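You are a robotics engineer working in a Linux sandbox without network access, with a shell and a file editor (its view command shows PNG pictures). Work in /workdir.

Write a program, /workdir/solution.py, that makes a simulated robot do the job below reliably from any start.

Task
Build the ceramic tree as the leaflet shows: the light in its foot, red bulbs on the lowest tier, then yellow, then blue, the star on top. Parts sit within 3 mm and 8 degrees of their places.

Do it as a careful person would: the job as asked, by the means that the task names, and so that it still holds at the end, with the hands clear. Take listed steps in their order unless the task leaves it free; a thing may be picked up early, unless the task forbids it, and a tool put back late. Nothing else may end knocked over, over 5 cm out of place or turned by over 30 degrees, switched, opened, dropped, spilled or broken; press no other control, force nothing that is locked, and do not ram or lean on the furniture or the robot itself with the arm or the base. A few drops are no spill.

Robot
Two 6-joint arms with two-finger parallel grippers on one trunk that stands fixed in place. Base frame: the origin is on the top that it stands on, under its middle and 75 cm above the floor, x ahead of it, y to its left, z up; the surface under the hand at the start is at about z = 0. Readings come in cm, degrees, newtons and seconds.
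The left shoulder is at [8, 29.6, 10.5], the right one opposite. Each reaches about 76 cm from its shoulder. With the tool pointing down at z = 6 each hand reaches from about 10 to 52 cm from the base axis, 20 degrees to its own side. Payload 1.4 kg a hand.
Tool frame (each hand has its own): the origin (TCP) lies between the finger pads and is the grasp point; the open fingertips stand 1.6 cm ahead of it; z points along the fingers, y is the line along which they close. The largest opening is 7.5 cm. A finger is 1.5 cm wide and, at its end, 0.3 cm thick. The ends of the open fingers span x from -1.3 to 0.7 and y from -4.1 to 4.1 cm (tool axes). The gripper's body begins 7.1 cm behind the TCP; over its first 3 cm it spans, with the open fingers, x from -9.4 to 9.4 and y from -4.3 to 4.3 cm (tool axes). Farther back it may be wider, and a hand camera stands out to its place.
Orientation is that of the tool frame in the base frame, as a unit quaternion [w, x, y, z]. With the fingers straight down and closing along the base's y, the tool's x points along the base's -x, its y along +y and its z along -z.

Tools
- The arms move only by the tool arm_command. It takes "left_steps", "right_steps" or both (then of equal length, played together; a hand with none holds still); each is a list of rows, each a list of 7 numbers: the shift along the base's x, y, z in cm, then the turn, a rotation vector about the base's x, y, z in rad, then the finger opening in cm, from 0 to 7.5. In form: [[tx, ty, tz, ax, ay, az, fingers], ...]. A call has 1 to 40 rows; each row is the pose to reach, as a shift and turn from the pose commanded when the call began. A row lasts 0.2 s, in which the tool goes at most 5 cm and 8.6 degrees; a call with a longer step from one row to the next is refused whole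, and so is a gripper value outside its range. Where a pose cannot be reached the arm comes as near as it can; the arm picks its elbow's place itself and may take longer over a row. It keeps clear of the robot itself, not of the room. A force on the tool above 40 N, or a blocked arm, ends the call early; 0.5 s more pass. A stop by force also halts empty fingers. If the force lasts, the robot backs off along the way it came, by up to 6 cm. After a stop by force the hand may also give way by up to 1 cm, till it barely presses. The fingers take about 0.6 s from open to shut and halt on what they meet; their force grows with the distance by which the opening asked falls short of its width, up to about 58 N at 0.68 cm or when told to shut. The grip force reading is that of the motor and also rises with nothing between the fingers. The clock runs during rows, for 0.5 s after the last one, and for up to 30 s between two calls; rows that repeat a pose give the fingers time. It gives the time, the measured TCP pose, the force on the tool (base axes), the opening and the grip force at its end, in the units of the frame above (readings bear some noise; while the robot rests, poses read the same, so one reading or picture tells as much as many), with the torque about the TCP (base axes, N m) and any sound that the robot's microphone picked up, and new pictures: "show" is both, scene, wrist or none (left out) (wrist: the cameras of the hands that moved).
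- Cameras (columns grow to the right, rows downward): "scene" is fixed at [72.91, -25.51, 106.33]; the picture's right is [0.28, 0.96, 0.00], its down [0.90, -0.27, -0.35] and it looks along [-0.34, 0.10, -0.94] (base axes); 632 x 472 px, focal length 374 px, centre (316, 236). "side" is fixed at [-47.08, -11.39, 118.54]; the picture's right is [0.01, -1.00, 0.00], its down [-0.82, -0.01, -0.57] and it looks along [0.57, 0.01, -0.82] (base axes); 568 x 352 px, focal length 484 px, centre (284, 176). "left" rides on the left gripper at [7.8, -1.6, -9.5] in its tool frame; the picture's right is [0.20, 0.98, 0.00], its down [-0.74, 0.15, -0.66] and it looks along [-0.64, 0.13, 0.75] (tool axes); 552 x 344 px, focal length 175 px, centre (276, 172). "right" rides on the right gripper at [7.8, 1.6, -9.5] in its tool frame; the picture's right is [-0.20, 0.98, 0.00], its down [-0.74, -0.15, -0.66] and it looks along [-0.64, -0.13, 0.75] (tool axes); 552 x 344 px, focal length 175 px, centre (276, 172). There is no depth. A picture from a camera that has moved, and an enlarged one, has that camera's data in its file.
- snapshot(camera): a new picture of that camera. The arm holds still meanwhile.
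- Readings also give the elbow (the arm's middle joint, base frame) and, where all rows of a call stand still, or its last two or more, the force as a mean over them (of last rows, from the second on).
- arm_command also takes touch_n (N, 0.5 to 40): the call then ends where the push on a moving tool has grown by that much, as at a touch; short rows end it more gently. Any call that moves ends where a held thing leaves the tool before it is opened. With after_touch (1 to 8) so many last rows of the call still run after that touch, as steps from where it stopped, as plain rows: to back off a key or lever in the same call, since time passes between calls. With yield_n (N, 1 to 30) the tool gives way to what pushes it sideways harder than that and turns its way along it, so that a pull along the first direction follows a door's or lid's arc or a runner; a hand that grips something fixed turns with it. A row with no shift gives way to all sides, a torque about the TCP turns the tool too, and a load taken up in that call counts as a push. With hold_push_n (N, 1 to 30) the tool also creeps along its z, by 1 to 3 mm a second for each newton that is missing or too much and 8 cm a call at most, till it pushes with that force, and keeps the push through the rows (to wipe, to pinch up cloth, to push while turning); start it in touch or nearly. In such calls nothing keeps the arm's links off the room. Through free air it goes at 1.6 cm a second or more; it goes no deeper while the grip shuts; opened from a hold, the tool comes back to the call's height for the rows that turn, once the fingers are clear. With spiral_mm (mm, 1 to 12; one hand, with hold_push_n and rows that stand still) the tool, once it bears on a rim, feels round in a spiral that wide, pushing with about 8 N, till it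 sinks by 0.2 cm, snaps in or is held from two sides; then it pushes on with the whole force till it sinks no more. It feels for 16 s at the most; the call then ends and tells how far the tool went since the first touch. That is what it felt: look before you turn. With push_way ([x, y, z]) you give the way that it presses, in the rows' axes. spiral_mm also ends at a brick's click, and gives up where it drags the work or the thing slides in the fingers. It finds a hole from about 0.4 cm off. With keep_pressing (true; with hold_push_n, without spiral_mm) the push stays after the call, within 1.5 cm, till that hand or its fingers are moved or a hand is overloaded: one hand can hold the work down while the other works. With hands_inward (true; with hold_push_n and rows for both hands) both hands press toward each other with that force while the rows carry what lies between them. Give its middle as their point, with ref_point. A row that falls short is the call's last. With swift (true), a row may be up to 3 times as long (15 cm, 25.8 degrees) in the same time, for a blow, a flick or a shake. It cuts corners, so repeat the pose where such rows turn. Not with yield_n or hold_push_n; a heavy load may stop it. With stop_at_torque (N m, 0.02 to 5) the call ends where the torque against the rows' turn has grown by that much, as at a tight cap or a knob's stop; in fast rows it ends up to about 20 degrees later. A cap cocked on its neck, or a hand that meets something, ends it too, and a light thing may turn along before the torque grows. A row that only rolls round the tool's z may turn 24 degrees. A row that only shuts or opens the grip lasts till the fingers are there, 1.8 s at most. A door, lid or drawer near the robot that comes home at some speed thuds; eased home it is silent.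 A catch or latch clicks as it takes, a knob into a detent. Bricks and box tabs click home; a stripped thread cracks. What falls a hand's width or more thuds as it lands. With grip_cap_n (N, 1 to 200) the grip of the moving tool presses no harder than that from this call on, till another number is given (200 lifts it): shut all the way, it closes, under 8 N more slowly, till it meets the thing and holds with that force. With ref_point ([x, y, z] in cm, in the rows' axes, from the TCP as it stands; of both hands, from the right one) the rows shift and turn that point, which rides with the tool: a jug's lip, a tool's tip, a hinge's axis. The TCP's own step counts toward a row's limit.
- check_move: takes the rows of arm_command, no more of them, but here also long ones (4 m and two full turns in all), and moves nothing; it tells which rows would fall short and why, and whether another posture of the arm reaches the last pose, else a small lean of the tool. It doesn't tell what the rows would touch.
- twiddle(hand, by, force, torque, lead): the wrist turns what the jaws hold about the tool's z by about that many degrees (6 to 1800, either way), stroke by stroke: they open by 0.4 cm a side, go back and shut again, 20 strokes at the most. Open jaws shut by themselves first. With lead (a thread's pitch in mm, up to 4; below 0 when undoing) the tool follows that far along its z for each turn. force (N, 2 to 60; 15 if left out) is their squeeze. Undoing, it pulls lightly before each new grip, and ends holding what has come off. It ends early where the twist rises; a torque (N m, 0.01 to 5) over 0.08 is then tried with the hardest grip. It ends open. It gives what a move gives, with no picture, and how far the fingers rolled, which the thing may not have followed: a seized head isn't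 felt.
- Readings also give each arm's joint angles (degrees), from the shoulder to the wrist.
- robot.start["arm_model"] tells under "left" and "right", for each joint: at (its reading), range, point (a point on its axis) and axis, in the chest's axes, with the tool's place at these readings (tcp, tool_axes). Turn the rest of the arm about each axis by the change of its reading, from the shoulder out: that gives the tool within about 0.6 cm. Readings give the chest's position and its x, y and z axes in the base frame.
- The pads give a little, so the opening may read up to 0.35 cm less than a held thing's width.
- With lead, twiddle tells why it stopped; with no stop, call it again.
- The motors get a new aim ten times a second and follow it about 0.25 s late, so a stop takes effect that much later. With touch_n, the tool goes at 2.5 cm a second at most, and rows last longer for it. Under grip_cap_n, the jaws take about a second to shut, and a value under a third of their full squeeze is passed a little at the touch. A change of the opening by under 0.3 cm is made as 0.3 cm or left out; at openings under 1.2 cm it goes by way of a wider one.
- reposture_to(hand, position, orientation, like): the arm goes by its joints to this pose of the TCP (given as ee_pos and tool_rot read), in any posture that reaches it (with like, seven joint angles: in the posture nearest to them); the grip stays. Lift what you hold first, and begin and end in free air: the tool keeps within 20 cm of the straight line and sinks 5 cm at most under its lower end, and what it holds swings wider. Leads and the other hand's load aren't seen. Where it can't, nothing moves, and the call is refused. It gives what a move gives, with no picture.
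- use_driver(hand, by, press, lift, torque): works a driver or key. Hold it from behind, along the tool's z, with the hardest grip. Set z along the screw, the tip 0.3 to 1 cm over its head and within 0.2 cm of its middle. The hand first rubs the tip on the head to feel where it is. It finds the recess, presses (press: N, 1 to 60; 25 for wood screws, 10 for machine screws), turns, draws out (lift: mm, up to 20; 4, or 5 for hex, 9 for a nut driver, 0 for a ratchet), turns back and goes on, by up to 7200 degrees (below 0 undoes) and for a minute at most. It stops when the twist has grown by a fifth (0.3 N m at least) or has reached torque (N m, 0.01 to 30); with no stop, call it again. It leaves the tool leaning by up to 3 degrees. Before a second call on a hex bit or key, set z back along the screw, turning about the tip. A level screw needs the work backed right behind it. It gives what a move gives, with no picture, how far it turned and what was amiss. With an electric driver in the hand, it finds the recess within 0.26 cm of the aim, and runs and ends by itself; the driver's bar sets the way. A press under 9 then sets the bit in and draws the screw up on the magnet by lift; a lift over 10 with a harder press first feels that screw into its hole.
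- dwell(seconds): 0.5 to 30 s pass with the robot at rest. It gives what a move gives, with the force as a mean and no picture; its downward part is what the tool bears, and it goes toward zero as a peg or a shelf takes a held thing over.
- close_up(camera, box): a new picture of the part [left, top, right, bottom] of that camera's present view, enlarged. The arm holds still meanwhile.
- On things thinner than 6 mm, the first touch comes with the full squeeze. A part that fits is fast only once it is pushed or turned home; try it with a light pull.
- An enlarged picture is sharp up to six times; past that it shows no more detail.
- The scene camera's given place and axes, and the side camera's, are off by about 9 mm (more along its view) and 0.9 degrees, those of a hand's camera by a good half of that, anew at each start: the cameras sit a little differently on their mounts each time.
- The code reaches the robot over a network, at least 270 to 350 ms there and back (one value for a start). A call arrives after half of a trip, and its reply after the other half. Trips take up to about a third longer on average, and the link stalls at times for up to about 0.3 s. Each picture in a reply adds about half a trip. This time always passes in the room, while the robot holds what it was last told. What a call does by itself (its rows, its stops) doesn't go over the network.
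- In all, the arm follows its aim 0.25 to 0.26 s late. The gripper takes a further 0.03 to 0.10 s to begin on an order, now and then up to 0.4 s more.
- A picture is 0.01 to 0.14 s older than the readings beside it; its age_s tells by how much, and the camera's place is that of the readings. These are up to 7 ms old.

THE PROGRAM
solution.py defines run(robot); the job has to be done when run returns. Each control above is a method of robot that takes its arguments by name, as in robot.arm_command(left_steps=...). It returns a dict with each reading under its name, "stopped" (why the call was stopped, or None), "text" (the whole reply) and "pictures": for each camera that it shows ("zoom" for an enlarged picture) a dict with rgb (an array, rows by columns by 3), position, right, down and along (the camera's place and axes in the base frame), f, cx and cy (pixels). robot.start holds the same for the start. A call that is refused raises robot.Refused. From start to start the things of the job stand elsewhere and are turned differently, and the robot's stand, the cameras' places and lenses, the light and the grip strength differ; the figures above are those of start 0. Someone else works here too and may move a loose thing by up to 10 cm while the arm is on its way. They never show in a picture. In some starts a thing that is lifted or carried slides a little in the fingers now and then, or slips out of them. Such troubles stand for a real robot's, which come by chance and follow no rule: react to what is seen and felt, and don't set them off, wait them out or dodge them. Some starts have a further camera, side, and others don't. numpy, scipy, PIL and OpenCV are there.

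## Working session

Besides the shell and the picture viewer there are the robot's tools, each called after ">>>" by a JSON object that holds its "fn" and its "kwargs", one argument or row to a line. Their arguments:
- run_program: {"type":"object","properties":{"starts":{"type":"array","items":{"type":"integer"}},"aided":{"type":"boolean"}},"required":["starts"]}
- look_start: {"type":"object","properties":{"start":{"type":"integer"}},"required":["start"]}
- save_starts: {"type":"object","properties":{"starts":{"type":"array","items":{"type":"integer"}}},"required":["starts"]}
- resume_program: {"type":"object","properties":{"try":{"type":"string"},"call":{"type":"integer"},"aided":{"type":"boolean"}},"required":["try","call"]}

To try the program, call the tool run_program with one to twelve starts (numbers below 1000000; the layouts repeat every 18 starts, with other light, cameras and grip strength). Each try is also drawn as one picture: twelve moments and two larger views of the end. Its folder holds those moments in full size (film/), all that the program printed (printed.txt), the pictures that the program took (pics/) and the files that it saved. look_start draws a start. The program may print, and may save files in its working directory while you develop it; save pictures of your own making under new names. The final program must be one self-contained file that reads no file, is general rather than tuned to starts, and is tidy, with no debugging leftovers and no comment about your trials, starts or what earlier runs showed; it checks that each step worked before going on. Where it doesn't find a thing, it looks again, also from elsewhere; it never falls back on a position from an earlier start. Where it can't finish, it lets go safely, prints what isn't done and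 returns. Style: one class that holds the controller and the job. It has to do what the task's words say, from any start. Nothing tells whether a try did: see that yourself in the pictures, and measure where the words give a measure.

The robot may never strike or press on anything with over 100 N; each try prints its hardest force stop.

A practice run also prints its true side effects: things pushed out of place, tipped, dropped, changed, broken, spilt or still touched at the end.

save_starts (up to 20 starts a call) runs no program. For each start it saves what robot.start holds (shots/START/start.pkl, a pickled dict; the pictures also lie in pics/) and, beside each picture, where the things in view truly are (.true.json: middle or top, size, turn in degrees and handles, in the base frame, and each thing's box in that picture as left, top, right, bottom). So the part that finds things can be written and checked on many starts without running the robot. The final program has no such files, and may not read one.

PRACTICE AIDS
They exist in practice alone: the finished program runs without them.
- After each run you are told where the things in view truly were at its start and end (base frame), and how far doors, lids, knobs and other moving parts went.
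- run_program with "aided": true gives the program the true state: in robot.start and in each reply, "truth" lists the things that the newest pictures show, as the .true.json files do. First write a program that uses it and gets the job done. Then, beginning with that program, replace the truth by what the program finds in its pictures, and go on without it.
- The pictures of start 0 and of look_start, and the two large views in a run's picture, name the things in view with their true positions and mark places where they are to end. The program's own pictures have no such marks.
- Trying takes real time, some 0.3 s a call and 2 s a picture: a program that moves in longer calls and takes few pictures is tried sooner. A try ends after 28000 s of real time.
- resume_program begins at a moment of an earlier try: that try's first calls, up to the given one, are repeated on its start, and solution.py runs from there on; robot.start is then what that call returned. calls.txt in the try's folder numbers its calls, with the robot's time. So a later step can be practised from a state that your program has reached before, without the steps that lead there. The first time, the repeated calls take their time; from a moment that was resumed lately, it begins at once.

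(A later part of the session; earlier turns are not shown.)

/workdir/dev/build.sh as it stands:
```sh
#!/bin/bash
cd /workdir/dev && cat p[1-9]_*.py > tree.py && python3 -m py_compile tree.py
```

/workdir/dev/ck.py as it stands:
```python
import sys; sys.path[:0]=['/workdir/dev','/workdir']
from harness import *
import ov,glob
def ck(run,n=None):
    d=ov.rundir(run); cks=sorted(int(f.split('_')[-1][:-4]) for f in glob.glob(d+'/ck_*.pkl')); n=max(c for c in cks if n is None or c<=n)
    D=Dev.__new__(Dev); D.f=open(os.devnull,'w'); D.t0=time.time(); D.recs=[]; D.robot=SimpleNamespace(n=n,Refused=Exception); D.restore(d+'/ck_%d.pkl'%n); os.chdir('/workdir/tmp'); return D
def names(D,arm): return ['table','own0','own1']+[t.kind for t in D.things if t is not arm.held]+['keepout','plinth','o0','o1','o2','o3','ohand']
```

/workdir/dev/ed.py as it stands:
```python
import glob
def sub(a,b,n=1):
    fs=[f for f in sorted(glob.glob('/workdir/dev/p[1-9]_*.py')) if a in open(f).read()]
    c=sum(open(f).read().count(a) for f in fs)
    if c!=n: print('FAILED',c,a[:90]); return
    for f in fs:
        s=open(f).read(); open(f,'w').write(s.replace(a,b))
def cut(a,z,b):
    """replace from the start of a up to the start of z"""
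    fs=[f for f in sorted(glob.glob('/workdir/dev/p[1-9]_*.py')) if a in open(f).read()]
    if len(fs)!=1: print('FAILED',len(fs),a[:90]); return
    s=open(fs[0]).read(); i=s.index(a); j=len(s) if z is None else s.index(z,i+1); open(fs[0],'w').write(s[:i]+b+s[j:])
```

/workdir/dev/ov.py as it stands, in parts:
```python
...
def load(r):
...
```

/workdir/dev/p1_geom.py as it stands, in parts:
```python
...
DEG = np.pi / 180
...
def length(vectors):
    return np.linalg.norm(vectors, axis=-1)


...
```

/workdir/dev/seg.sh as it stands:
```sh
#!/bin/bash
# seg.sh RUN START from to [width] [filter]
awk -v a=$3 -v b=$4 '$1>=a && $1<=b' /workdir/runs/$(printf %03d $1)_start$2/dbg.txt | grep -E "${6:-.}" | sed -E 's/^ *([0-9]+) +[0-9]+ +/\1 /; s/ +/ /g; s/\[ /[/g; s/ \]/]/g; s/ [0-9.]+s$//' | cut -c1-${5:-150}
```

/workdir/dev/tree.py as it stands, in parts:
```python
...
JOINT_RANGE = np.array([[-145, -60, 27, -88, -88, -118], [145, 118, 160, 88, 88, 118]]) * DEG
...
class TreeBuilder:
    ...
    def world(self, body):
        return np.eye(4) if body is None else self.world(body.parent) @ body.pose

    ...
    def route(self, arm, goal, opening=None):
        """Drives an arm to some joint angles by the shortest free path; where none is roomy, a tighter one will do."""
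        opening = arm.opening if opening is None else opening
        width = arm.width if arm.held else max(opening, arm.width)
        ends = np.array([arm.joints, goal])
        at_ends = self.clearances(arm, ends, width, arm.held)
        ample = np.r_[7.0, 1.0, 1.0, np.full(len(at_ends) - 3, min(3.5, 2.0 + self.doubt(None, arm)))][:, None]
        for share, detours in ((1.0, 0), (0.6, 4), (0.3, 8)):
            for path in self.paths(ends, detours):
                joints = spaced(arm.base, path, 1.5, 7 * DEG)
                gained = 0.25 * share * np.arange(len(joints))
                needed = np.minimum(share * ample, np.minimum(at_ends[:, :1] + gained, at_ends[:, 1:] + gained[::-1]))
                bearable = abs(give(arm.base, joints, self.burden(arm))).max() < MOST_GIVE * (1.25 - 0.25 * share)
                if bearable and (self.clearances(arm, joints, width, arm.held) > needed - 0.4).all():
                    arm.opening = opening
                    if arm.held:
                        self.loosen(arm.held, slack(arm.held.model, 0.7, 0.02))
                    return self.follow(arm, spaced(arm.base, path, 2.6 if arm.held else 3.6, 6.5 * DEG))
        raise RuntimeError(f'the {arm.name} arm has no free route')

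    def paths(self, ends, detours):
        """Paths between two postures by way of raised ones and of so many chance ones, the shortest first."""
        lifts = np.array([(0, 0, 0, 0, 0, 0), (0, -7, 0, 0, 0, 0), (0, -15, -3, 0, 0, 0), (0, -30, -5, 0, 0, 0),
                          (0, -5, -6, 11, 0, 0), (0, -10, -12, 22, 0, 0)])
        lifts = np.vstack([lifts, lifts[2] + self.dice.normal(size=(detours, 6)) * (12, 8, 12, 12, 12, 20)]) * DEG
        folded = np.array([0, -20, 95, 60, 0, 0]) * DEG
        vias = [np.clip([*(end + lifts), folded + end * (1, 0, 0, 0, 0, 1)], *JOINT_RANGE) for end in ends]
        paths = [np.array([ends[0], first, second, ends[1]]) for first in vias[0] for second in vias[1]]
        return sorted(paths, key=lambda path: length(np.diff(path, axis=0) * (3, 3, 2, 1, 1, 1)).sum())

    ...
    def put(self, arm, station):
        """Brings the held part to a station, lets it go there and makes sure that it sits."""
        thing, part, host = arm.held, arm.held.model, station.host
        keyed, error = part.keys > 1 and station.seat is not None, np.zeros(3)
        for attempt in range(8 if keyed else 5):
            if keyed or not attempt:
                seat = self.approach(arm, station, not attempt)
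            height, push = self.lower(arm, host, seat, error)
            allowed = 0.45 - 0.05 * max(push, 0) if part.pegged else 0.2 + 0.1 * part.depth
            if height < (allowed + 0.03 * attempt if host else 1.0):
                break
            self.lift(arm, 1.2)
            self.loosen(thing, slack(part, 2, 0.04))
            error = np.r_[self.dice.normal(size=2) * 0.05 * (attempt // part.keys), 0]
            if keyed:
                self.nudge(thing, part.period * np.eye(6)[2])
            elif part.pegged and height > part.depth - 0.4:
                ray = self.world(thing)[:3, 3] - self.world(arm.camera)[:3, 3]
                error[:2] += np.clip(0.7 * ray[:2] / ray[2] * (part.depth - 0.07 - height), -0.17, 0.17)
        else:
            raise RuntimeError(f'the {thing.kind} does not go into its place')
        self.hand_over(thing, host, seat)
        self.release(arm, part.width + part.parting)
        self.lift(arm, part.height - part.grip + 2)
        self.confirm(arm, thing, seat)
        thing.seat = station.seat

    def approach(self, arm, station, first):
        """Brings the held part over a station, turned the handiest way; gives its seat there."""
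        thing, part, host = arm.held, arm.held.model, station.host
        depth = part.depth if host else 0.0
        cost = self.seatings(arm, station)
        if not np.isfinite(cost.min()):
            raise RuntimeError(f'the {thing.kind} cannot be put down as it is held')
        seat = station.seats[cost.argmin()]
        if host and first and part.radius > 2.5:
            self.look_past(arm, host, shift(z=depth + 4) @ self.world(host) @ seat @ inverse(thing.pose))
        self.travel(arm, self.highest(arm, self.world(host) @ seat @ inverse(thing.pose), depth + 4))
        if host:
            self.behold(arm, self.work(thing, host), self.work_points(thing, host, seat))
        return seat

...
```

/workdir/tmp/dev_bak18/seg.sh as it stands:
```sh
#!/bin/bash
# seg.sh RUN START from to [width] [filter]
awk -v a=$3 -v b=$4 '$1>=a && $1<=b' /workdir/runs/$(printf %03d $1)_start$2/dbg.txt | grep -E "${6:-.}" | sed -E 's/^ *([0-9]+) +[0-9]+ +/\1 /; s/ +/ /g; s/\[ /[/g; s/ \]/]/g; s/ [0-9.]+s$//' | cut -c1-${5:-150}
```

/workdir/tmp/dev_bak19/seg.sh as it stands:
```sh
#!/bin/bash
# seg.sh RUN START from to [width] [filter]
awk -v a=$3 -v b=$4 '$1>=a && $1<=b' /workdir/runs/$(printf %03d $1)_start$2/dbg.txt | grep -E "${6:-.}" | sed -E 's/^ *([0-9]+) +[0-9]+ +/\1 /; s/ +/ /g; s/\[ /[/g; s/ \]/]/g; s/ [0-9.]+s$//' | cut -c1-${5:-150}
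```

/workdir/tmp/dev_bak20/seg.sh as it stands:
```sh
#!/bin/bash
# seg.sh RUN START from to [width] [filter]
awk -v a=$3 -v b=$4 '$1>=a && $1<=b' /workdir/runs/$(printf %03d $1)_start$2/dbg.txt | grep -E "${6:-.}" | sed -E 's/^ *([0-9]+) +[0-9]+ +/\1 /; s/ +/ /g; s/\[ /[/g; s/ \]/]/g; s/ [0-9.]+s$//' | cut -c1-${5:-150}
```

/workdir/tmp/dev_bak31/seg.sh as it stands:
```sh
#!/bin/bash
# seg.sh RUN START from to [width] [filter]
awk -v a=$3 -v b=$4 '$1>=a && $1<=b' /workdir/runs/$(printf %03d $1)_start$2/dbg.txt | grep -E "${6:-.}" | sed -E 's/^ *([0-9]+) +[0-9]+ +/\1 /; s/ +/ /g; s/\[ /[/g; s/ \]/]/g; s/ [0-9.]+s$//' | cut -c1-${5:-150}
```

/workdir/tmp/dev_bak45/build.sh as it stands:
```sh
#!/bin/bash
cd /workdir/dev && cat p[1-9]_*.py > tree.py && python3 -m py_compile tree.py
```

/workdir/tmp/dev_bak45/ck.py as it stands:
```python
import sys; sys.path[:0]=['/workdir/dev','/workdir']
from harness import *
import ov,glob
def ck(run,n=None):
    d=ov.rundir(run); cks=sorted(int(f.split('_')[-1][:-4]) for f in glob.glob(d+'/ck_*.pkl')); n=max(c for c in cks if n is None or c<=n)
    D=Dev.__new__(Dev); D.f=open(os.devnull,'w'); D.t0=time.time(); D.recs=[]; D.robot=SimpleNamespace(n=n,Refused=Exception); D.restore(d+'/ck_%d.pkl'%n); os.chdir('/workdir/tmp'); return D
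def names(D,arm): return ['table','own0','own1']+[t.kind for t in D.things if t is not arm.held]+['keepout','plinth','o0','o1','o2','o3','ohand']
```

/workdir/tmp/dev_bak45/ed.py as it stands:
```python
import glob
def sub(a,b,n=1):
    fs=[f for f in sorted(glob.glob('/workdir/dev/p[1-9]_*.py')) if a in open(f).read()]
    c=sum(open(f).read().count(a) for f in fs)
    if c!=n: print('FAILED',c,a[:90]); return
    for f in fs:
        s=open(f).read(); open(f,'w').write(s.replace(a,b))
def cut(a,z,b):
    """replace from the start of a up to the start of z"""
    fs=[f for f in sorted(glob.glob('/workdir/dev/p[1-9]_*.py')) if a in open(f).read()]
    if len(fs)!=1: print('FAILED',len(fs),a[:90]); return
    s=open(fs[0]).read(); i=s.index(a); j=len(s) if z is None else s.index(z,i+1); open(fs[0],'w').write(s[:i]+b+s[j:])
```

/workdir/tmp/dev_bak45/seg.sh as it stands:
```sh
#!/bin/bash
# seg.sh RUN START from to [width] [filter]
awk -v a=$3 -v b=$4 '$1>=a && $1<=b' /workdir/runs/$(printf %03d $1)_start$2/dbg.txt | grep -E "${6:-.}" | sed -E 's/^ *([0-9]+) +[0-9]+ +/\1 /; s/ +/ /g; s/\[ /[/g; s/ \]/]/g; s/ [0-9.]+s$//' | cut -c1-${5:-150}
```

```bash
cd /workdir; export OMP_NUM_THREADS=1; sed -n 86,163p dev/p1_geom.py; bash dev/seg.sh 45 104 340 346 200 route; cat > tmp/t1.py <<'E'
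import sys; sys.path[:0]=['/workdir/dev']
from ck import *
for r,ns in (('45:104',(354,355,356,357,358)),('45:107',(284,))):
  for n in ns:
    D=ck(r,n); a=D.arms[1]; print(n,a.reading/DEG,a.errors[:6]/DEG,[(b/DEG).round(0) for b in a.barred][-1:])
import pickle
S=pickle.load(open('/workdir/shots/0/start.pkl','rb')); print([(j['range']) for j in S['arm_model']['right']['joints']] if 'joints' in S['arm_model']['right'] else S['arm_model']['right'])
E
python3 tmp/t1.py
```

```text
# ---------------------------------------------------------------- arm kinematics

UPPER_ARM, FOREARM, FOREARM_RISE, WRIST = 26.4, 24.5, 6.0, 7.4
SHOULDER, FLANGE = (2.0, 0.0, 10.5), (16.63, 0.0, -4.4)
JOINT_RANGE = np.array([[-145, -60, 27, -88, -88, -118], [145, 118, 160, 88, 88, 118]]) * DEG
JOINT_AXES = ((2, 1), (1, 1), (1, 1), (1, 1), (2, -1), (0, 1))
JOINT_LAG = np.array([0.2, 0.38, 0.46, 0.32, 0.27, 0.26]) * DEG
STIFFNESS, MOST_GIVE = np.array([8000, 8000, 8000, 1000, 1000, 1000]), 7 * DEG


def links(base, joints):
    """Frames of the six joints and of the tool, shaped (..., 7, 4, 4)."""
    steps = (base, shift(*SHOULDER), shift(z=UPPER_ARM) @ turn(1, -np.pi / 2),
             shift(FOREARM, 0, FOREARM_RISE), shift(WRIST), shift())
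    frames, frame = [], np.eye(4)
    for k, (step, (axis, sign)) in enumerate(zip(steps, JOINT_AXES)):
        frame = frame @ step @ turn(axis, sign * joints[..., k])
        frames.append(frame)
    frames.append(frame @ shift(*FLANGE) @ turn(1, np.pi / 2))
    return np.stack(frames, -3)


def tool_pose(base, joints):
    return links(base, joints)[..., 6, :, :]


def solve_joints(base, pose):
    """Elbow-up joint angles for tool poses; a pose out of reach gives a straight elbow."""
    flange = inverse(base) @ pose @ turn(1, -np.pi / 2) @ inverse(shift(*FLANGE))
    centre = flange[..., :3, 3]
    swing = np.arctan2(centre[..., 1], centre[..., 0])
    local = turn(2, -swing) @ flange
    side = -np.arcsin(np.clip(local[..., 1, 0], -1, 1))
    pitch = np.arctan2(-local[..., 2, 0], local[..., 0, 0])
    rest = turn(2, side) @ turn(1, -pitch) @ local
    out = length(centre[..., :2]) - WRIST * np.cos(pitch) - SHOULDER[0]
    up = centre[..., 2] + WRIST * np.sin(pitch) - SHOULDER[2]
    span, lower = np.hypot(out, up), np.hypot(FOREARM, FOREARM_RISE)

    def corner(a, b, opposite):
        return np.arccos(np.clip((a * a + b * b - opposite * opposite) / (2 * a * b), -1, 1))

    shoulder = np.arctan2(out, up) - corner(UPPER_ARM, span, lower)
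    elbow = np.pi - corner(UPPER_ARM, lower, span) + np.arctan2(FOREARM_RISE, FOREARM)
    wrist = wrap(pitch - shoulder - elbow + np.pi / 2)
    return np.stack([swing, shoulder, elbow, wrist, side, np.arctan2(rest[..., 2, 1], rest[..., 1, 1])], -1)


def give(base, joints, weight):
    """The angles by which the joints' commands have to lead for the arm to bear a weight in newtons."""
    frames = links(base, joints)
    levers = [sign * np.cross(frames[..., k, :3, axis], frames[..., 6, :3, 3] - frames[..., k, :3, 3])[..., 2]
              for k, (axis, sign) in enumerate(JOINT_AXES)]
    return weight * np.stack(levers, -1) / STIFFNESS


def joint_margin(joints):
    return np.minimum(joints - JOINT_RANGE[0], JOINT_RANGE[1] - joints).min(-1)


def spaced(base, path, step, angle):
    """Joint angles along a path such that the tool goes at most step cm and that angle between two.

    Long steps are eased in and out, and a nearly straight elbow slows them, lest the arm sway.
    """
    run = np.r_[0, np.cumsum(abs(np.diff(path, axis=0)).max(1) + 1e-9)]
    marks = np.linspace(0, run[-1], 20 + int(run[-1] / (2 * DEG)))
    joints = np.stack([np.interp(marks, run, column) for column in np.transpose(path)], 1)
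    poses = tool_pose(base, joints)
    moves = inverse(poses[:-1]) @ poses[1:]
    effort = np.max([length(moves[:, :3, 3]) / step, Rotation.from_matrix(moves[:, :3, :3]).magnitude() / angle,
                     abs(np.diff(joints[:, 2])) / (step * min(2.5 * DEG, 0.06 * joints[:, 2].min()))], 0)
    effort, ramp = np.r_[0, np.cumsum(effort + 1e-9)], max(step / 1.2, 1)
    counts = 1 + np.arange(int(effort[-1] + ramp))
    pace = np.r_[0, np.cumsum(np.minimum(np.minimum(counts, counts[::-1]), ramp))]
    marks = np.interp(pace / pace[-1] * effort[-1], effort, marks)
    return np.stack([np.interp(marks, run, column) for column in np.transpose(path)], 1)

345 route right [45.5 -30. 8.6] [-11. 37. 70. 85. -44. -106.] miss [-0.2 -0.02 0.12]
354 [ -11.78   33.59   68.16   87.69  -42.85 -105.05] [ 0.71  0.74 -0.43 -2.55 -0.69 -0.07] [array([ -7.,   4.,  87.,  70., -41., -58.])]
355 [ -11.65   27.01   63.55   87.63  -42.79 -104.25] [ 0.71  0.74 -0.43 -2.55 -0.69 -0.07] [array([22., 14., 75., 86., 46., 79.])]
356 [ -11.5    20.71   59.46   87.64  -42.64 -103.46] [ 0.71  0.74 -0.43 -2.55 -0.69 -0.07] [array([ 60.,  -6., 126.,  37.,  40.,  53.])]
357 [ -11.23   16.32   57.91   87.55  -42.55 -102.88] [ 0.71  0.74 -0.43 -2.55 -0.69 -0.07] [array([ 35., -14., 134.,  23., -26., -28.])]
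358 [ -11.06   12.31   55.84   88.07  -42.5  -102.42] [ 0.71  0.74 -0.43 -2.55 -0.69 -0.07] [array([ 44., -11., 131.,  26.,  32.,  36.])]
284 [ -1.7   11.52  75.87  87.5  -10.93  96.53] [-0.6   1.04  0.4  -1.26 -2.48  0.39] [array([ -7.,  17.,  80.,  82., -11.,  98.])]
{'at': [0.42, 26.11, 0.0, 73.34, 82.26, 89.66, 0.57], 'range': [[-148.0, 173.0], [-88.0, 118.0], [0.0, 0.0], [2.0, 175.0], [-88.0, 88.0], [2.0, 178.0], [-118.0, 118.0]], 'point': [[6.0, -30.0, -4.09], [8.0, -29.98, 0.0], [8.0, -29.98, 0.0], [19.62, -29.9, 23.71], [44.77, -29.72, 25.61], [48.5, -29.69, 18.09], [44.44, -29.7, 14.68]], 'axis': [[0.0, 0.0, 1.0], [-0.0073, 1.0, 0.0], [0.0, 0.0, 0.0], [-0.0073, 1.0, 0.0], [-0.0073, 1.0, 0.0], [-0.9995, -0.0073, 0.0298], [-0.0298, 0.0057, -0.9995]], 'slides': [False, False, False, False, False, False, False], 'tcp': [39.66, -29.61, 1.72], 'tool_axes': [[-0.9996, 0.0027, 0.0298], [0.0029, 1.0, 0.0056], [-0.0298, 0.0057, -0.9995]]}
```

```bash
cd /workdir/dev; python3 - <<'E'
from ed import *
sub("for path in self.paths(ends, detours):","for path in self.paths(arm, ends, detours):")
sub("def paths(self, ends, detours):","def paths(self, arm, ends, detours):")
sub("""        vias = [np.clip([*(end + lifts), folded + end * (1, 0, 0, 0, 0, 1)], *JOINT_RANGE) for end in ends]
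""","""        limits = JOINT_RANGE + arm.errors[:6] + [[DEG], [-DEG]]
        vias = [np.clip([*(end + lifts), folded + end * (1, 0, 0, 0, 0, 1)], *limits) for end in ends]
""")
E
cd ..; bash dev/build.sh; bash dev/seg.sh 45 103 370 379 220 | head -30; bash dev/seg.sh 45 103 440 468 150 "PLAN|REL|MISHAP"; bash dev/seg.sh 45 105 55 63 200;  bash dev/seg.sh 45 106 60 76 200
```

```text
371 route right [25.4 32.1 9.3] [73. 53. 47. 27. -2. 0.] miss [0.2 -0.05 0.39]
372 SWAY 0.26 deg 0.10 cm
372 pic right f174 blue:1.00/0 star:0.93/5 blue:1.00/0
373 slide [-0.17 -0.05 -3.86] miss [0.12 -0.05 -0.14] F [-1. -2. 0.] w 2.78
374 pic right f699 blue:1.00/1
375 alight [-0.1 -0.01 -2.19] miss [-0.02 0.13 0.16] F [-0. 0. 1.] w 2.78
376 pic right f699 blue:0.83/0
377 alight [0.05 -0.13 -0.13] miss [-0.03 -0.34 -0.91] F [1. -0. 1.] w 2.78
378 pic right f699 !blue:0.52/1 !blue:0.52/1
378 MISHAP advance RuntimeError the right hand has lost sight of its work
379 slide [0. 0. 4.] miss [0.32 0.06 -0.55] F [0. 2. -2.] w 2.78
379 PLAN blue bulb [25.3 32.7 0.] right tilt 52 cost 6.3 -> small tier 3 [28.2 -5.8 13.1]
440 REL down [-0.09 -0.12 1.19] tilt [-1.21 0.55] yaw -0.2 sd [0.13 0.08 0.12] host [31.35 -2.59 12.42] ht 0.0
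445 REL aligned [-0.15 -0.32 1.56] tilt [-0.03 -0.38] yaw -0.1 sd [0.11 0.03 0.03] host [31.34 -2.59 12.42] ht 0.0
446 REL down [0.18 -0.42 1.17] tilt [-1.64 1.45] yaw 0.0 sd [0.13 0.08 0.12] host [31.34 -2.59 12.42] ht 0.0
457 REL aligned [-0.22 0.03 1.39] tilt [0.09 -0.03] yaw -0.1 sd [0.09 0.03 0.02] host [31.33 -2.59 12.43] ht 0.0
458 REL down [-0.06 -0.03 1.17] tilt [-1.04 1.53] yaw 0.0 sd [0.11 0.07 0.11] host [31.33 -2.59 12.43] ht 0.0
465 REL aligned [-0.12 -0.2 1.27] tilt [0.04 -0.42] yaw -0.3 sd [0.1 0.03 0.02] host [31.33 -2.59 12.43] ht 0.0
466 REL down [0.03 -0.27 1.14] tilt [-0.92 0.99] yaw -0.3 sd [0.12 0.07 0.11] host [31.33 -2.59 12.43] ht 0.0
467 MISHAP advance RuntimeError the blue bulb does not go into its place
468 PLAN blue bulb [34.5 -6. 17.2] left tilt 99 cost 14.4 -> board None [36.4 15.3 0.6]
55 slide [-0. 0. -1.98] miss [0.03 0.02 0.37] F [2. 0. 6.] w 2.87
55 REL down [0.06 0.02 0.17] tilt [-0.38 0.01] yaw 0.0 sd [0.09 0.07 0.09] host [39.43 -21.2 -0.01] ht 0.0
56 release -> 4.56 [-0. 0.01 0.04]
57 slide [0. 0. 3.05] miss [-0.05 -0.01 -0.28] F [0. 1. -0.] w 4.56
58 pic right f699 light:0.99/1 foot:0.91/0 !medium:0.52/0 red:1.00/0
58 REL released [0.06 0.02 0.17] tilt [0.21 -0.11] yaw 0.0 sd [0.08 0.03 0.09] host [39.43 -21.2 -0.01] ht 0.0
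58 PLAN clearing blue bulb [54.42 -16.43 0.6] right -75.0 8.359577167815019 [20.9 13.56 0.6]
59 route right [51.5 -14.9 8.] [19. 46. 51. 71. 12. 44.] miss [-0.04 0.06 0.41]
60 pic right f174 blue:0.80/2 large:0.64/1 foot:0.94/3 medium:0.89/2 light:1.00/1 yellow:1.00/0 !blue:0.00/0 0.2s -blue[55.8 -13.7 0.6]
61 slide [-0.17 0.01 -5.37] miss [-0.15 0.07 -0.56] F [-0. -0. 0.] w 2.97
62 pic right f699 !blue:0.40/1 !blue:0.37/1 !medium:0.37/1
62 MISHAP advance RuntimeError the right hand has lost sight of its work
63 slide [-0. 0. 4.] miss [0.15 0.16 0.13] F [-0. -0. -0.] w 2.97
63 PLAN clearing blue bulb [54.21 -16.57 0.63] right -67.5 6.450924457634423 [32.9 9.56 0.6]
60 release -> 4.56 [0.12 -0.07 0.05]
61 slide [-0. -0. 3.05] miss [-0.07 -0. -0.38] F [1. 0. -1.] w 4.56
62 pic right f689 light:0.94/1 foot:0.91/0 yellow:1.00/0
62 REL released [0.02 -0.01 0.18] tilt [0.32 -0.09] yaw 0.0 sd [0.08 0.03 0.09] host [38. -22.22 -0.01] ht 0.0
62 PLAN large tier [45.5 -49. -0.] right tilt 22 cost 3.0 -> foot 0 [38. -22.2 4.]
63 route right [45.3 -48.8 12.6] [-26. 27. 72. 59. -2. -6.] miss [0.05 0.16 0.36]
64 pic right f174 large:0.92/1 medium:0.85/0 yellow:1.00/1 red:1.00/0 blue:1.00/0
65 slide [-0.06 -0.27 -4.99] miss [0.05 -0.24 -0.09] F [1. -1. 2.] w 5.16
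66 pic right f308 !large:0.03/0 !large:0.07/3 !large:0.03/0 medium:0.72/0
66 MISHAP advance RuntimeError the right hand has lost sight of its work
67 slide [0. -0. 4.] miss [0.04 -0. -0.22] F [0. 1. 0.] w 5.16
67 PLAN large tier [45.4 -49. -0.] right tilt 22 cost 4.1 -> foot 0 [38. -22.3 4.]
68 route right [45.3 -48.9 12.2] [-26. 27. 72. 59. -2. -6.] miss [0.05 0.11 -0.03]
69 pic right f174 !large:0.00/0 !large:0.01/0 !large:0.00/0 medium:0.82/4 yellow:1.00/0 red:1.00/0 blue:1.00/0
70 pic right f336 !large:0.04/0 !large:0.03/0 !large:0.04/0 medium:0.80/0
71 pic right f174 medium:0.81/0 yellow:1.00/0 red:1.00/0 blue:1.00/0 !medium:0.11/7
71 MISHAP advance RuntimeError the large tier is not where it was
71 SEARCH large tier
72 pic right f174 medium:0.82/0 yellow:1.00/0 red:1.00/0 blue:1.00/0 !medium:0.09/6
73 route right [24.8 -46.3 40.6] [-40. -25. 75. 65. 0. 0.] miss [-0.1 -0.04 -0.01]
74 pic scene f1296 foot:0.97/0 medium:0.91/0 tip:0.95/0 light:1.00/0 yellow:1.00/0 yellow:1.00/0 red:1.00/0 red:1.00/0 red:1.00/0 red:1.00/0 blue:1.00/0 blue:0.92/0 blue:1.00/0 blue:1.00/0 board:1.00/
75 pic scene f1296 small:0.93/0 star:0.89/0 red:1.00/0 yellow:1.00/0 blue:0.92/0 yellow:0.92/0 blue:0.92/0 board:1.00/0
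76 pic scene f1296 foot:0.95/0 tip:0.95/0 star:0.89/0 light:1.00/0 yellow:1.00/0 yellow:1.00/0 red:1.00/0 red:1.00/0 red:1.00/0 red:1.00/0 blue:1.00/0 yellow:1.00/0 blue:1.00/0 board:1.00/0
```

```bash
cd /workdir; export OMP_NUM_THREADS=1; bash dev/seg.sh 45 105 0 58 230 "\+blue|-blue|route|PLAN" | cut -c1-30,100-230 | head -40; bash dev/seg.sh 45 103 415 467 150 "PLAN|REL|MISHAP|route|grip"; python3 dev/ov.py 45:103 3 520 433 439 445 457 465 376 
```

```text
1 route left [30.6 34.6 40.9] 
2 route right [25.1 -46.6 40.6
3 pic scene f917 large:0.89/0 w:1.00/0 yellow:1.00/0 red:1.00/0 red:1.00/0 blue:0.92/0 blue:0.92/0 0.5s +large[65.3 -37.5 -0.] +medium[58. -23.2 -0.] +tip[39.7 -
4 pic scene f915 foot:1.00/0 t/0 small:0.87/0 star:0.89/0 yellow:1.00/0 red:0.92/0 red:0.92/0 blue:0.92/0 blue:1.00/0 board:1.00/0 0.5s +small[8.8 8.8 -0.] +star
17 route left [7. 13.2 18.] [-
20 route left [31.2 -15.8 16.1
23 route left [11. 12.9 18.2] 
26 route left [30.9 34.6 40.6]
27 route right [34.7 -22.5 18.
29 pic right f174 !large:0.39/ard:0.38/1 blue:0.73/0 0.3s +blue[55.8 -13.7 0.6]
30 route right [11.4 5.4 18.] 
34 route right [35.9 -19.5 18.
37 route right [38.1 -22.1 15.
39 PLAN light [44.7 -35.7 0.] 
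40 route right [44.7 -35.7 9.1
49 route right [39.2 -21.2 12.
58 PLAN clearing blue bulb [54
418 grip -> 1.08 22.1
422 route left [33.1 -6. 19.] [-66. 38. 49. 82. -53. -75.] miss [-0.37 0.05 -0.33]
435 REL aligned [-0.06 0.06 1.54] tilt [0.21 -0.23] yaw -0.1 sd [0.09 0.03 0.02] host [31.35 -2.59 12.42] ht 0.0
436 REL down [0.12 0. 1.17] tilt [-1.3 1.24] yaw -0.2 sd [0.11 0.08 0.12] host [31.35 -2.59 12.42] ht 0.0
439 REL aligned [-0.25 -0.13 1.42] tilt [0.34 -1.02] yaw -0.3 sd [0.11 0.03 0.03] host [31.35 -2.59 12.42] ht 0.0
440 REL down [-0.09 -0.12 1.19] tilt [-1.21 0.55] yaw -0.2 sd [0.13 0.08 0.12] host [31.35 -2.59 12.42] ht 0.0
445 REL aligned [-0.15 -0.32 1.56] tilt [-0.03 -0.38] yaw -0.1 sd [0.11 0.03 0.03] host [31.34 -2.59 12.42] ht 0.0
446 REL down [0.18 -0.42 1.17] tilt [-1.64 1.45] yaw 0.0 sd [0.13 0.08 0.12] host [31.34 -2.59 12.42] ht 0.0
457 REL aligned [-0.22 0.03 1.39] tilt [0.09 -0.03] yaw -0.1 sd [0.09 0.03 0.02] host [31.33 -2.59 12.43] ht 0.0
458 REL down [-0.06 -0.03 1.17] tilt [-1.04 1.53] yaw 0.0 sd [0.11 0.07 0.11] host [31.33 -2.59 12.43] ht 0.0
465 REL aligned [-0.12 -0.2 1.27] tilt [0.04 -0.42] yaw -0.3 sd [0.1 0.03 0.02] host [31.33 -2.59 12.43] ht 0.0
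466 REL down [0.03 -0.27 1.14] tilt [-0.92 0.99] yaw -0.3 sd [0.12 0.07 0.11] host [31.33 -2.59 12.43] ht 0.0
467 MISHAP advance RuntimeError the blue bulb does not go into its place
```

View /workdir/tmp/m.png

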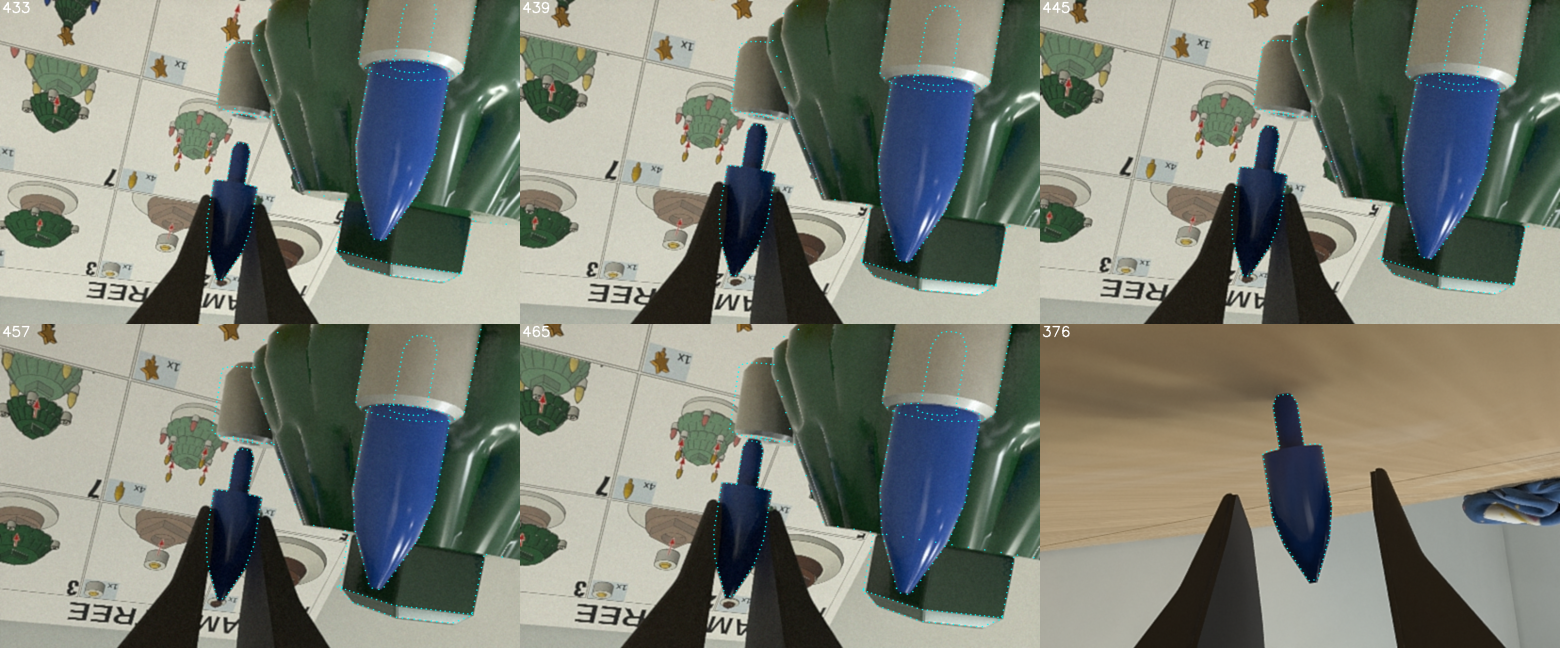

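```bash
cd /workdir/dev; export OMP_NUM_THREADS=1; python3 - <<'E'
from ed import *
sub("""                ray = self.world(thing)[:3, 3] - self.world(arm.camera)[:3, 3]
                error[:2] += np.clip(0.7 * ray[:2] / ray[2] * (part.depth - 0.07 - height), -0.17, 0.17)
""","""                error[:2] += self.misjudged(arm, height - part.depth + 0.07, attempt)
""")
sub("""    def approach(self, arm, station, first):""","""    def misjudged(self, arm, excess, attempt):
        \"\"\"A guess at the eye's error, after a peg has met the rim by some excess higher than it was seen.

        The error lies along the line of sight; where that is level, the guesses go to and fro.
        \"\"\"
        ray = self.world(arm.held)[:3, 3] - self.world(arm.camera)[:3, 3]
        way, slope = np.split(ray / length(ray[:2]), [2])
        felt = np.clip(-excess * slope / (slope ** 2 + 0.15), -0.2, 0.2)
        return way * (felt + (-1) ** attempt * (0.2 + 0.15 * (attempt // 2)) * np.exp(-(slope / 0.4) ** 2))

    def approach(self, arm, station, first):""")
E
cd ..; bash dev/build.sh; grep -n "blue\[" runs/045_start105/dbg.txt | head -8 | sed 's/  */ /g' | awk '{printf "%s %s %s %s: ",$1,$2,$5,$6; for(i=1;i<=NF;i++) if($i ~ /^[+-]blue/) printf "%s %s %s ",$i,$(i+1),$(i+2); print ""}'; python3 dev/ov.py 45:105 3 520 3 5 29 36 38 60
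```

```text
3: 3 scene f917: +blue[ 17.7 -16.6 +blue[ 54.5 -15.5 
4: 4 scene f915: +blue[28.2 14.5 -0. +blue[39.8 13.1 -0. 
31: 29 right f174: +blue[ 55.8 -13.7 
68: 60 right f174: -blue[ 55.8 -13.7 
95: 83 right f216: +blue[ 51.4 -15. -blue[ 54.2 -16.6 
```

View /workdir/tmp/m.png

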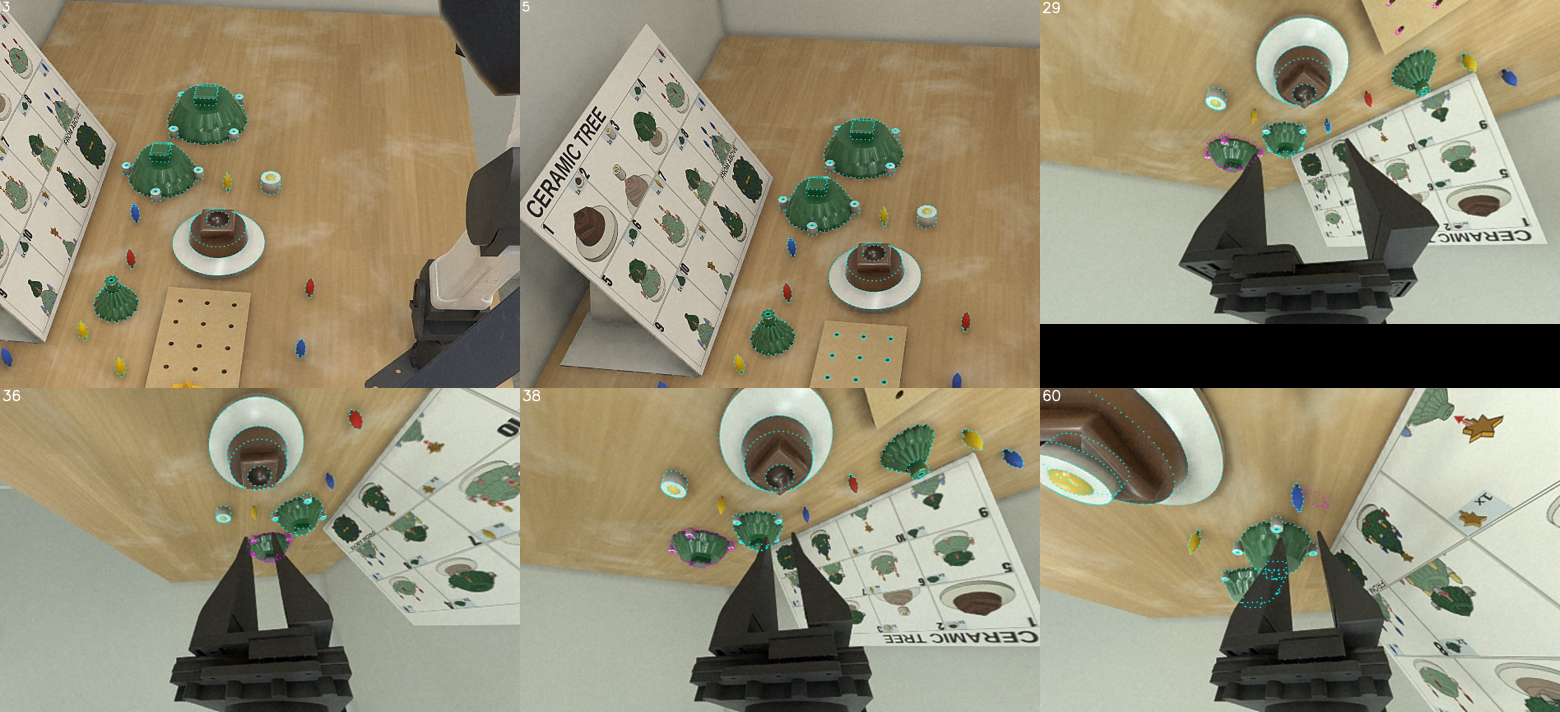

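```bash
cd /workdir; export OMP_NUM_THREADS=1; bash dev/seg.sh 45 105 63 90 150 "PLAN|MISHAP|route|grip|REL|slide"; cat > tmp/t2.py <<'E'
import glob,re
for f in sorted(glob.glob('/workdir/runs/0[34][35]_*/dbg.txt')):
    out=[]
    for l in open(f):
        for m in re.finditer(r'\+(red|blue|yellow)\[\s*(\S+)\s+(\S+)\s+(\S+)\s*\]',l):
            if float(m[4])>0.3: out.append('%s %s %s(%.0f,%.0f,%.1f)'%(l.split()[0],l.split()[3][:2]+l.split()[4],m[1][0],float(m[2]),float(m[3]),float(m[4])))
    s=int(f.split('start')[1].split('/')[0]); print(s,'L%d'%(s%18),'; '.join(out[:7]),len(out))
E
python3 tmp/t2.py
```

```text
63 slide [-0. 0. 4.] miss [0.15 0.16 0.13] F [-0. -0. -0.] w 2.97
63 PLAN clearing blue bulb [54.21 -16.57 0.63] right -67.5 6.450924457634423 [32.9 9.56 0.6]
64 route right [51.3 -14.9 7.4] [22. 38. 67. 58. 21. 48.] miss [-0.08 0.09 -0.26]
66 slide [0.05 0.03 -4.62] miss [0.06 0.07 0.72] F [3. -0. 1.] w 2.97
67 MISHAP advance RuntimeError the right hand has lost sight of its work
68 slide [-0. 0. 4.] miss [-0.01 -0.01 -0.35] F [3. 2. 0.] w 2.97
68 PLAN large tier [65.3 -38.7 -0.] right tilt 52 cost 6.4 -> foot 0 [39.4 -21.2 4.]
69 route right [64.8 -38.2 12.7] [-1. 47. 52. 38. 32. 29.] miss [-0.07 0.13 0.54]
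71 slide [0.06 -0.2 -5.08] miss [0.05 -0.08 0.12] F [0. 0. -0.] w 5.17
79 grip -> 3.58 34.9
80 slide [0. -0. 6.] miss [0.24 0.06 -0.23] F [-3. -1. -3.] w 3.58
82 route right [24.1 -29.3 15.6] [15. -31. 121. 71. 26. 51.] miss [-0.15 -0.02 0.1]
84 route right [38.8 -20.7 15.4] [32. 1. 105. 55. 48. 64.] miss [-0.13 0.12 -0.06]
89 REL aligned [0.04 0.01 2.11] tilt [0.28 0.13] yaw -0.3 sd [0.05 0.03 0.04] host [39.42 -21.19 -0.01] ht 0.1
90 slide [-0. 0. -2.31] miss [-0. 0.01 0.19] F [1. 0. 0.] w 3.58
90 REL down [0.06 0.01 -0.01] tilt [0.09 0.03] yaw -0.3 sd [0.07 0.1 0.09] host [39.42 -21.19 -0.01] ht 0.1
79 L7  0
81 L9 3 scf891 b(33,-42,0.6); 4 scf893 b(15,-5,0.6) 2
82 L10 3 scf1070 y(47,29,0.6); 3 scf1070 b(37,34,0.6); 62 lef174 b(37,-10,0.6); 62 lef174 b(45,-4,0.6); 71 lef174 r(48,-0,0.6) 5
84 L12  0
85 L13 3 scf982 b(35,32,0.6); 3 scf982 b(34,40,0.6) 2
86 L14 3 scf849 b(49,-35,0.6) 1
87 L15  0
88 L16 3 scf988 r(53,-34,0.6) 1
89 L17 169 rif699 r(35,-15,0.6); 258 lef699 r(35,-15,0.6); 260 lef699 r(35,-15,0.6); 262 lef699 r(35,-15,0.6); 267 scf1665 r(35,-15,0.6); 269 lef699 r(35,-15,0.6) 6
90 L0 19 lef174 y(13,3,0.6); 25 lef174 b(22,-25,0.6); 441 lef174 b(24,-28,0.6); 472 lef174 b(25,-29,0.6) 4
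95 L5 3 scf1014 b(12,4,0.6); 3 scf1014 b(11,10,0.6) 2
96 L6 5 scf1015 b(35,10,0.6) 1
96 L6  0
96 L6  0
100 L10 3 scf1082 y(50,28,0.6); 3 scf1082 b(38,35,0.6) 2
101 L11 3 scf1163 r(33,-31,0.6); 3 scf1163 r(47,-14,0.6) 2
102 L12 3 scf996 b(52,34,0.6); 3 scf996 b(42,42,0.6) 2
103 L13 5 scf986 b(35,30,0.6) 1
104 L14 8 sif980 b(10,1,0.6); 14 sif980 b(35,21,0.6); 19 lef174 b(12,-3,0.6); 19 lef174 b(40,18,0.6) 4
105 L15 3 scf917 b(54,-16,0.6); 29 rif174 b(56,-14,0.6) 2
106 L16 3 scf1296 b(62,-24,0.6) 1
107 L17 9 sif901 b(26,-28,0.6); 30 rif174 b(42,1,0.6) 2
108 L0  0
97 L7 18 lef174 b(24,6,0.6) 1
98 L8  0
99 L9 3 scf886 y(50,-18,0.6); 3 scf886 r(26,-33,0.6); 3 scf886 b(31,-41,0.6); 3 scf886 b(50,-18,0.6); 3 scf886 b(48,-14,0.6); 4 scf885 b(11,-1,0.6); 19 lef174 b(33,-46,0.6) 13
```

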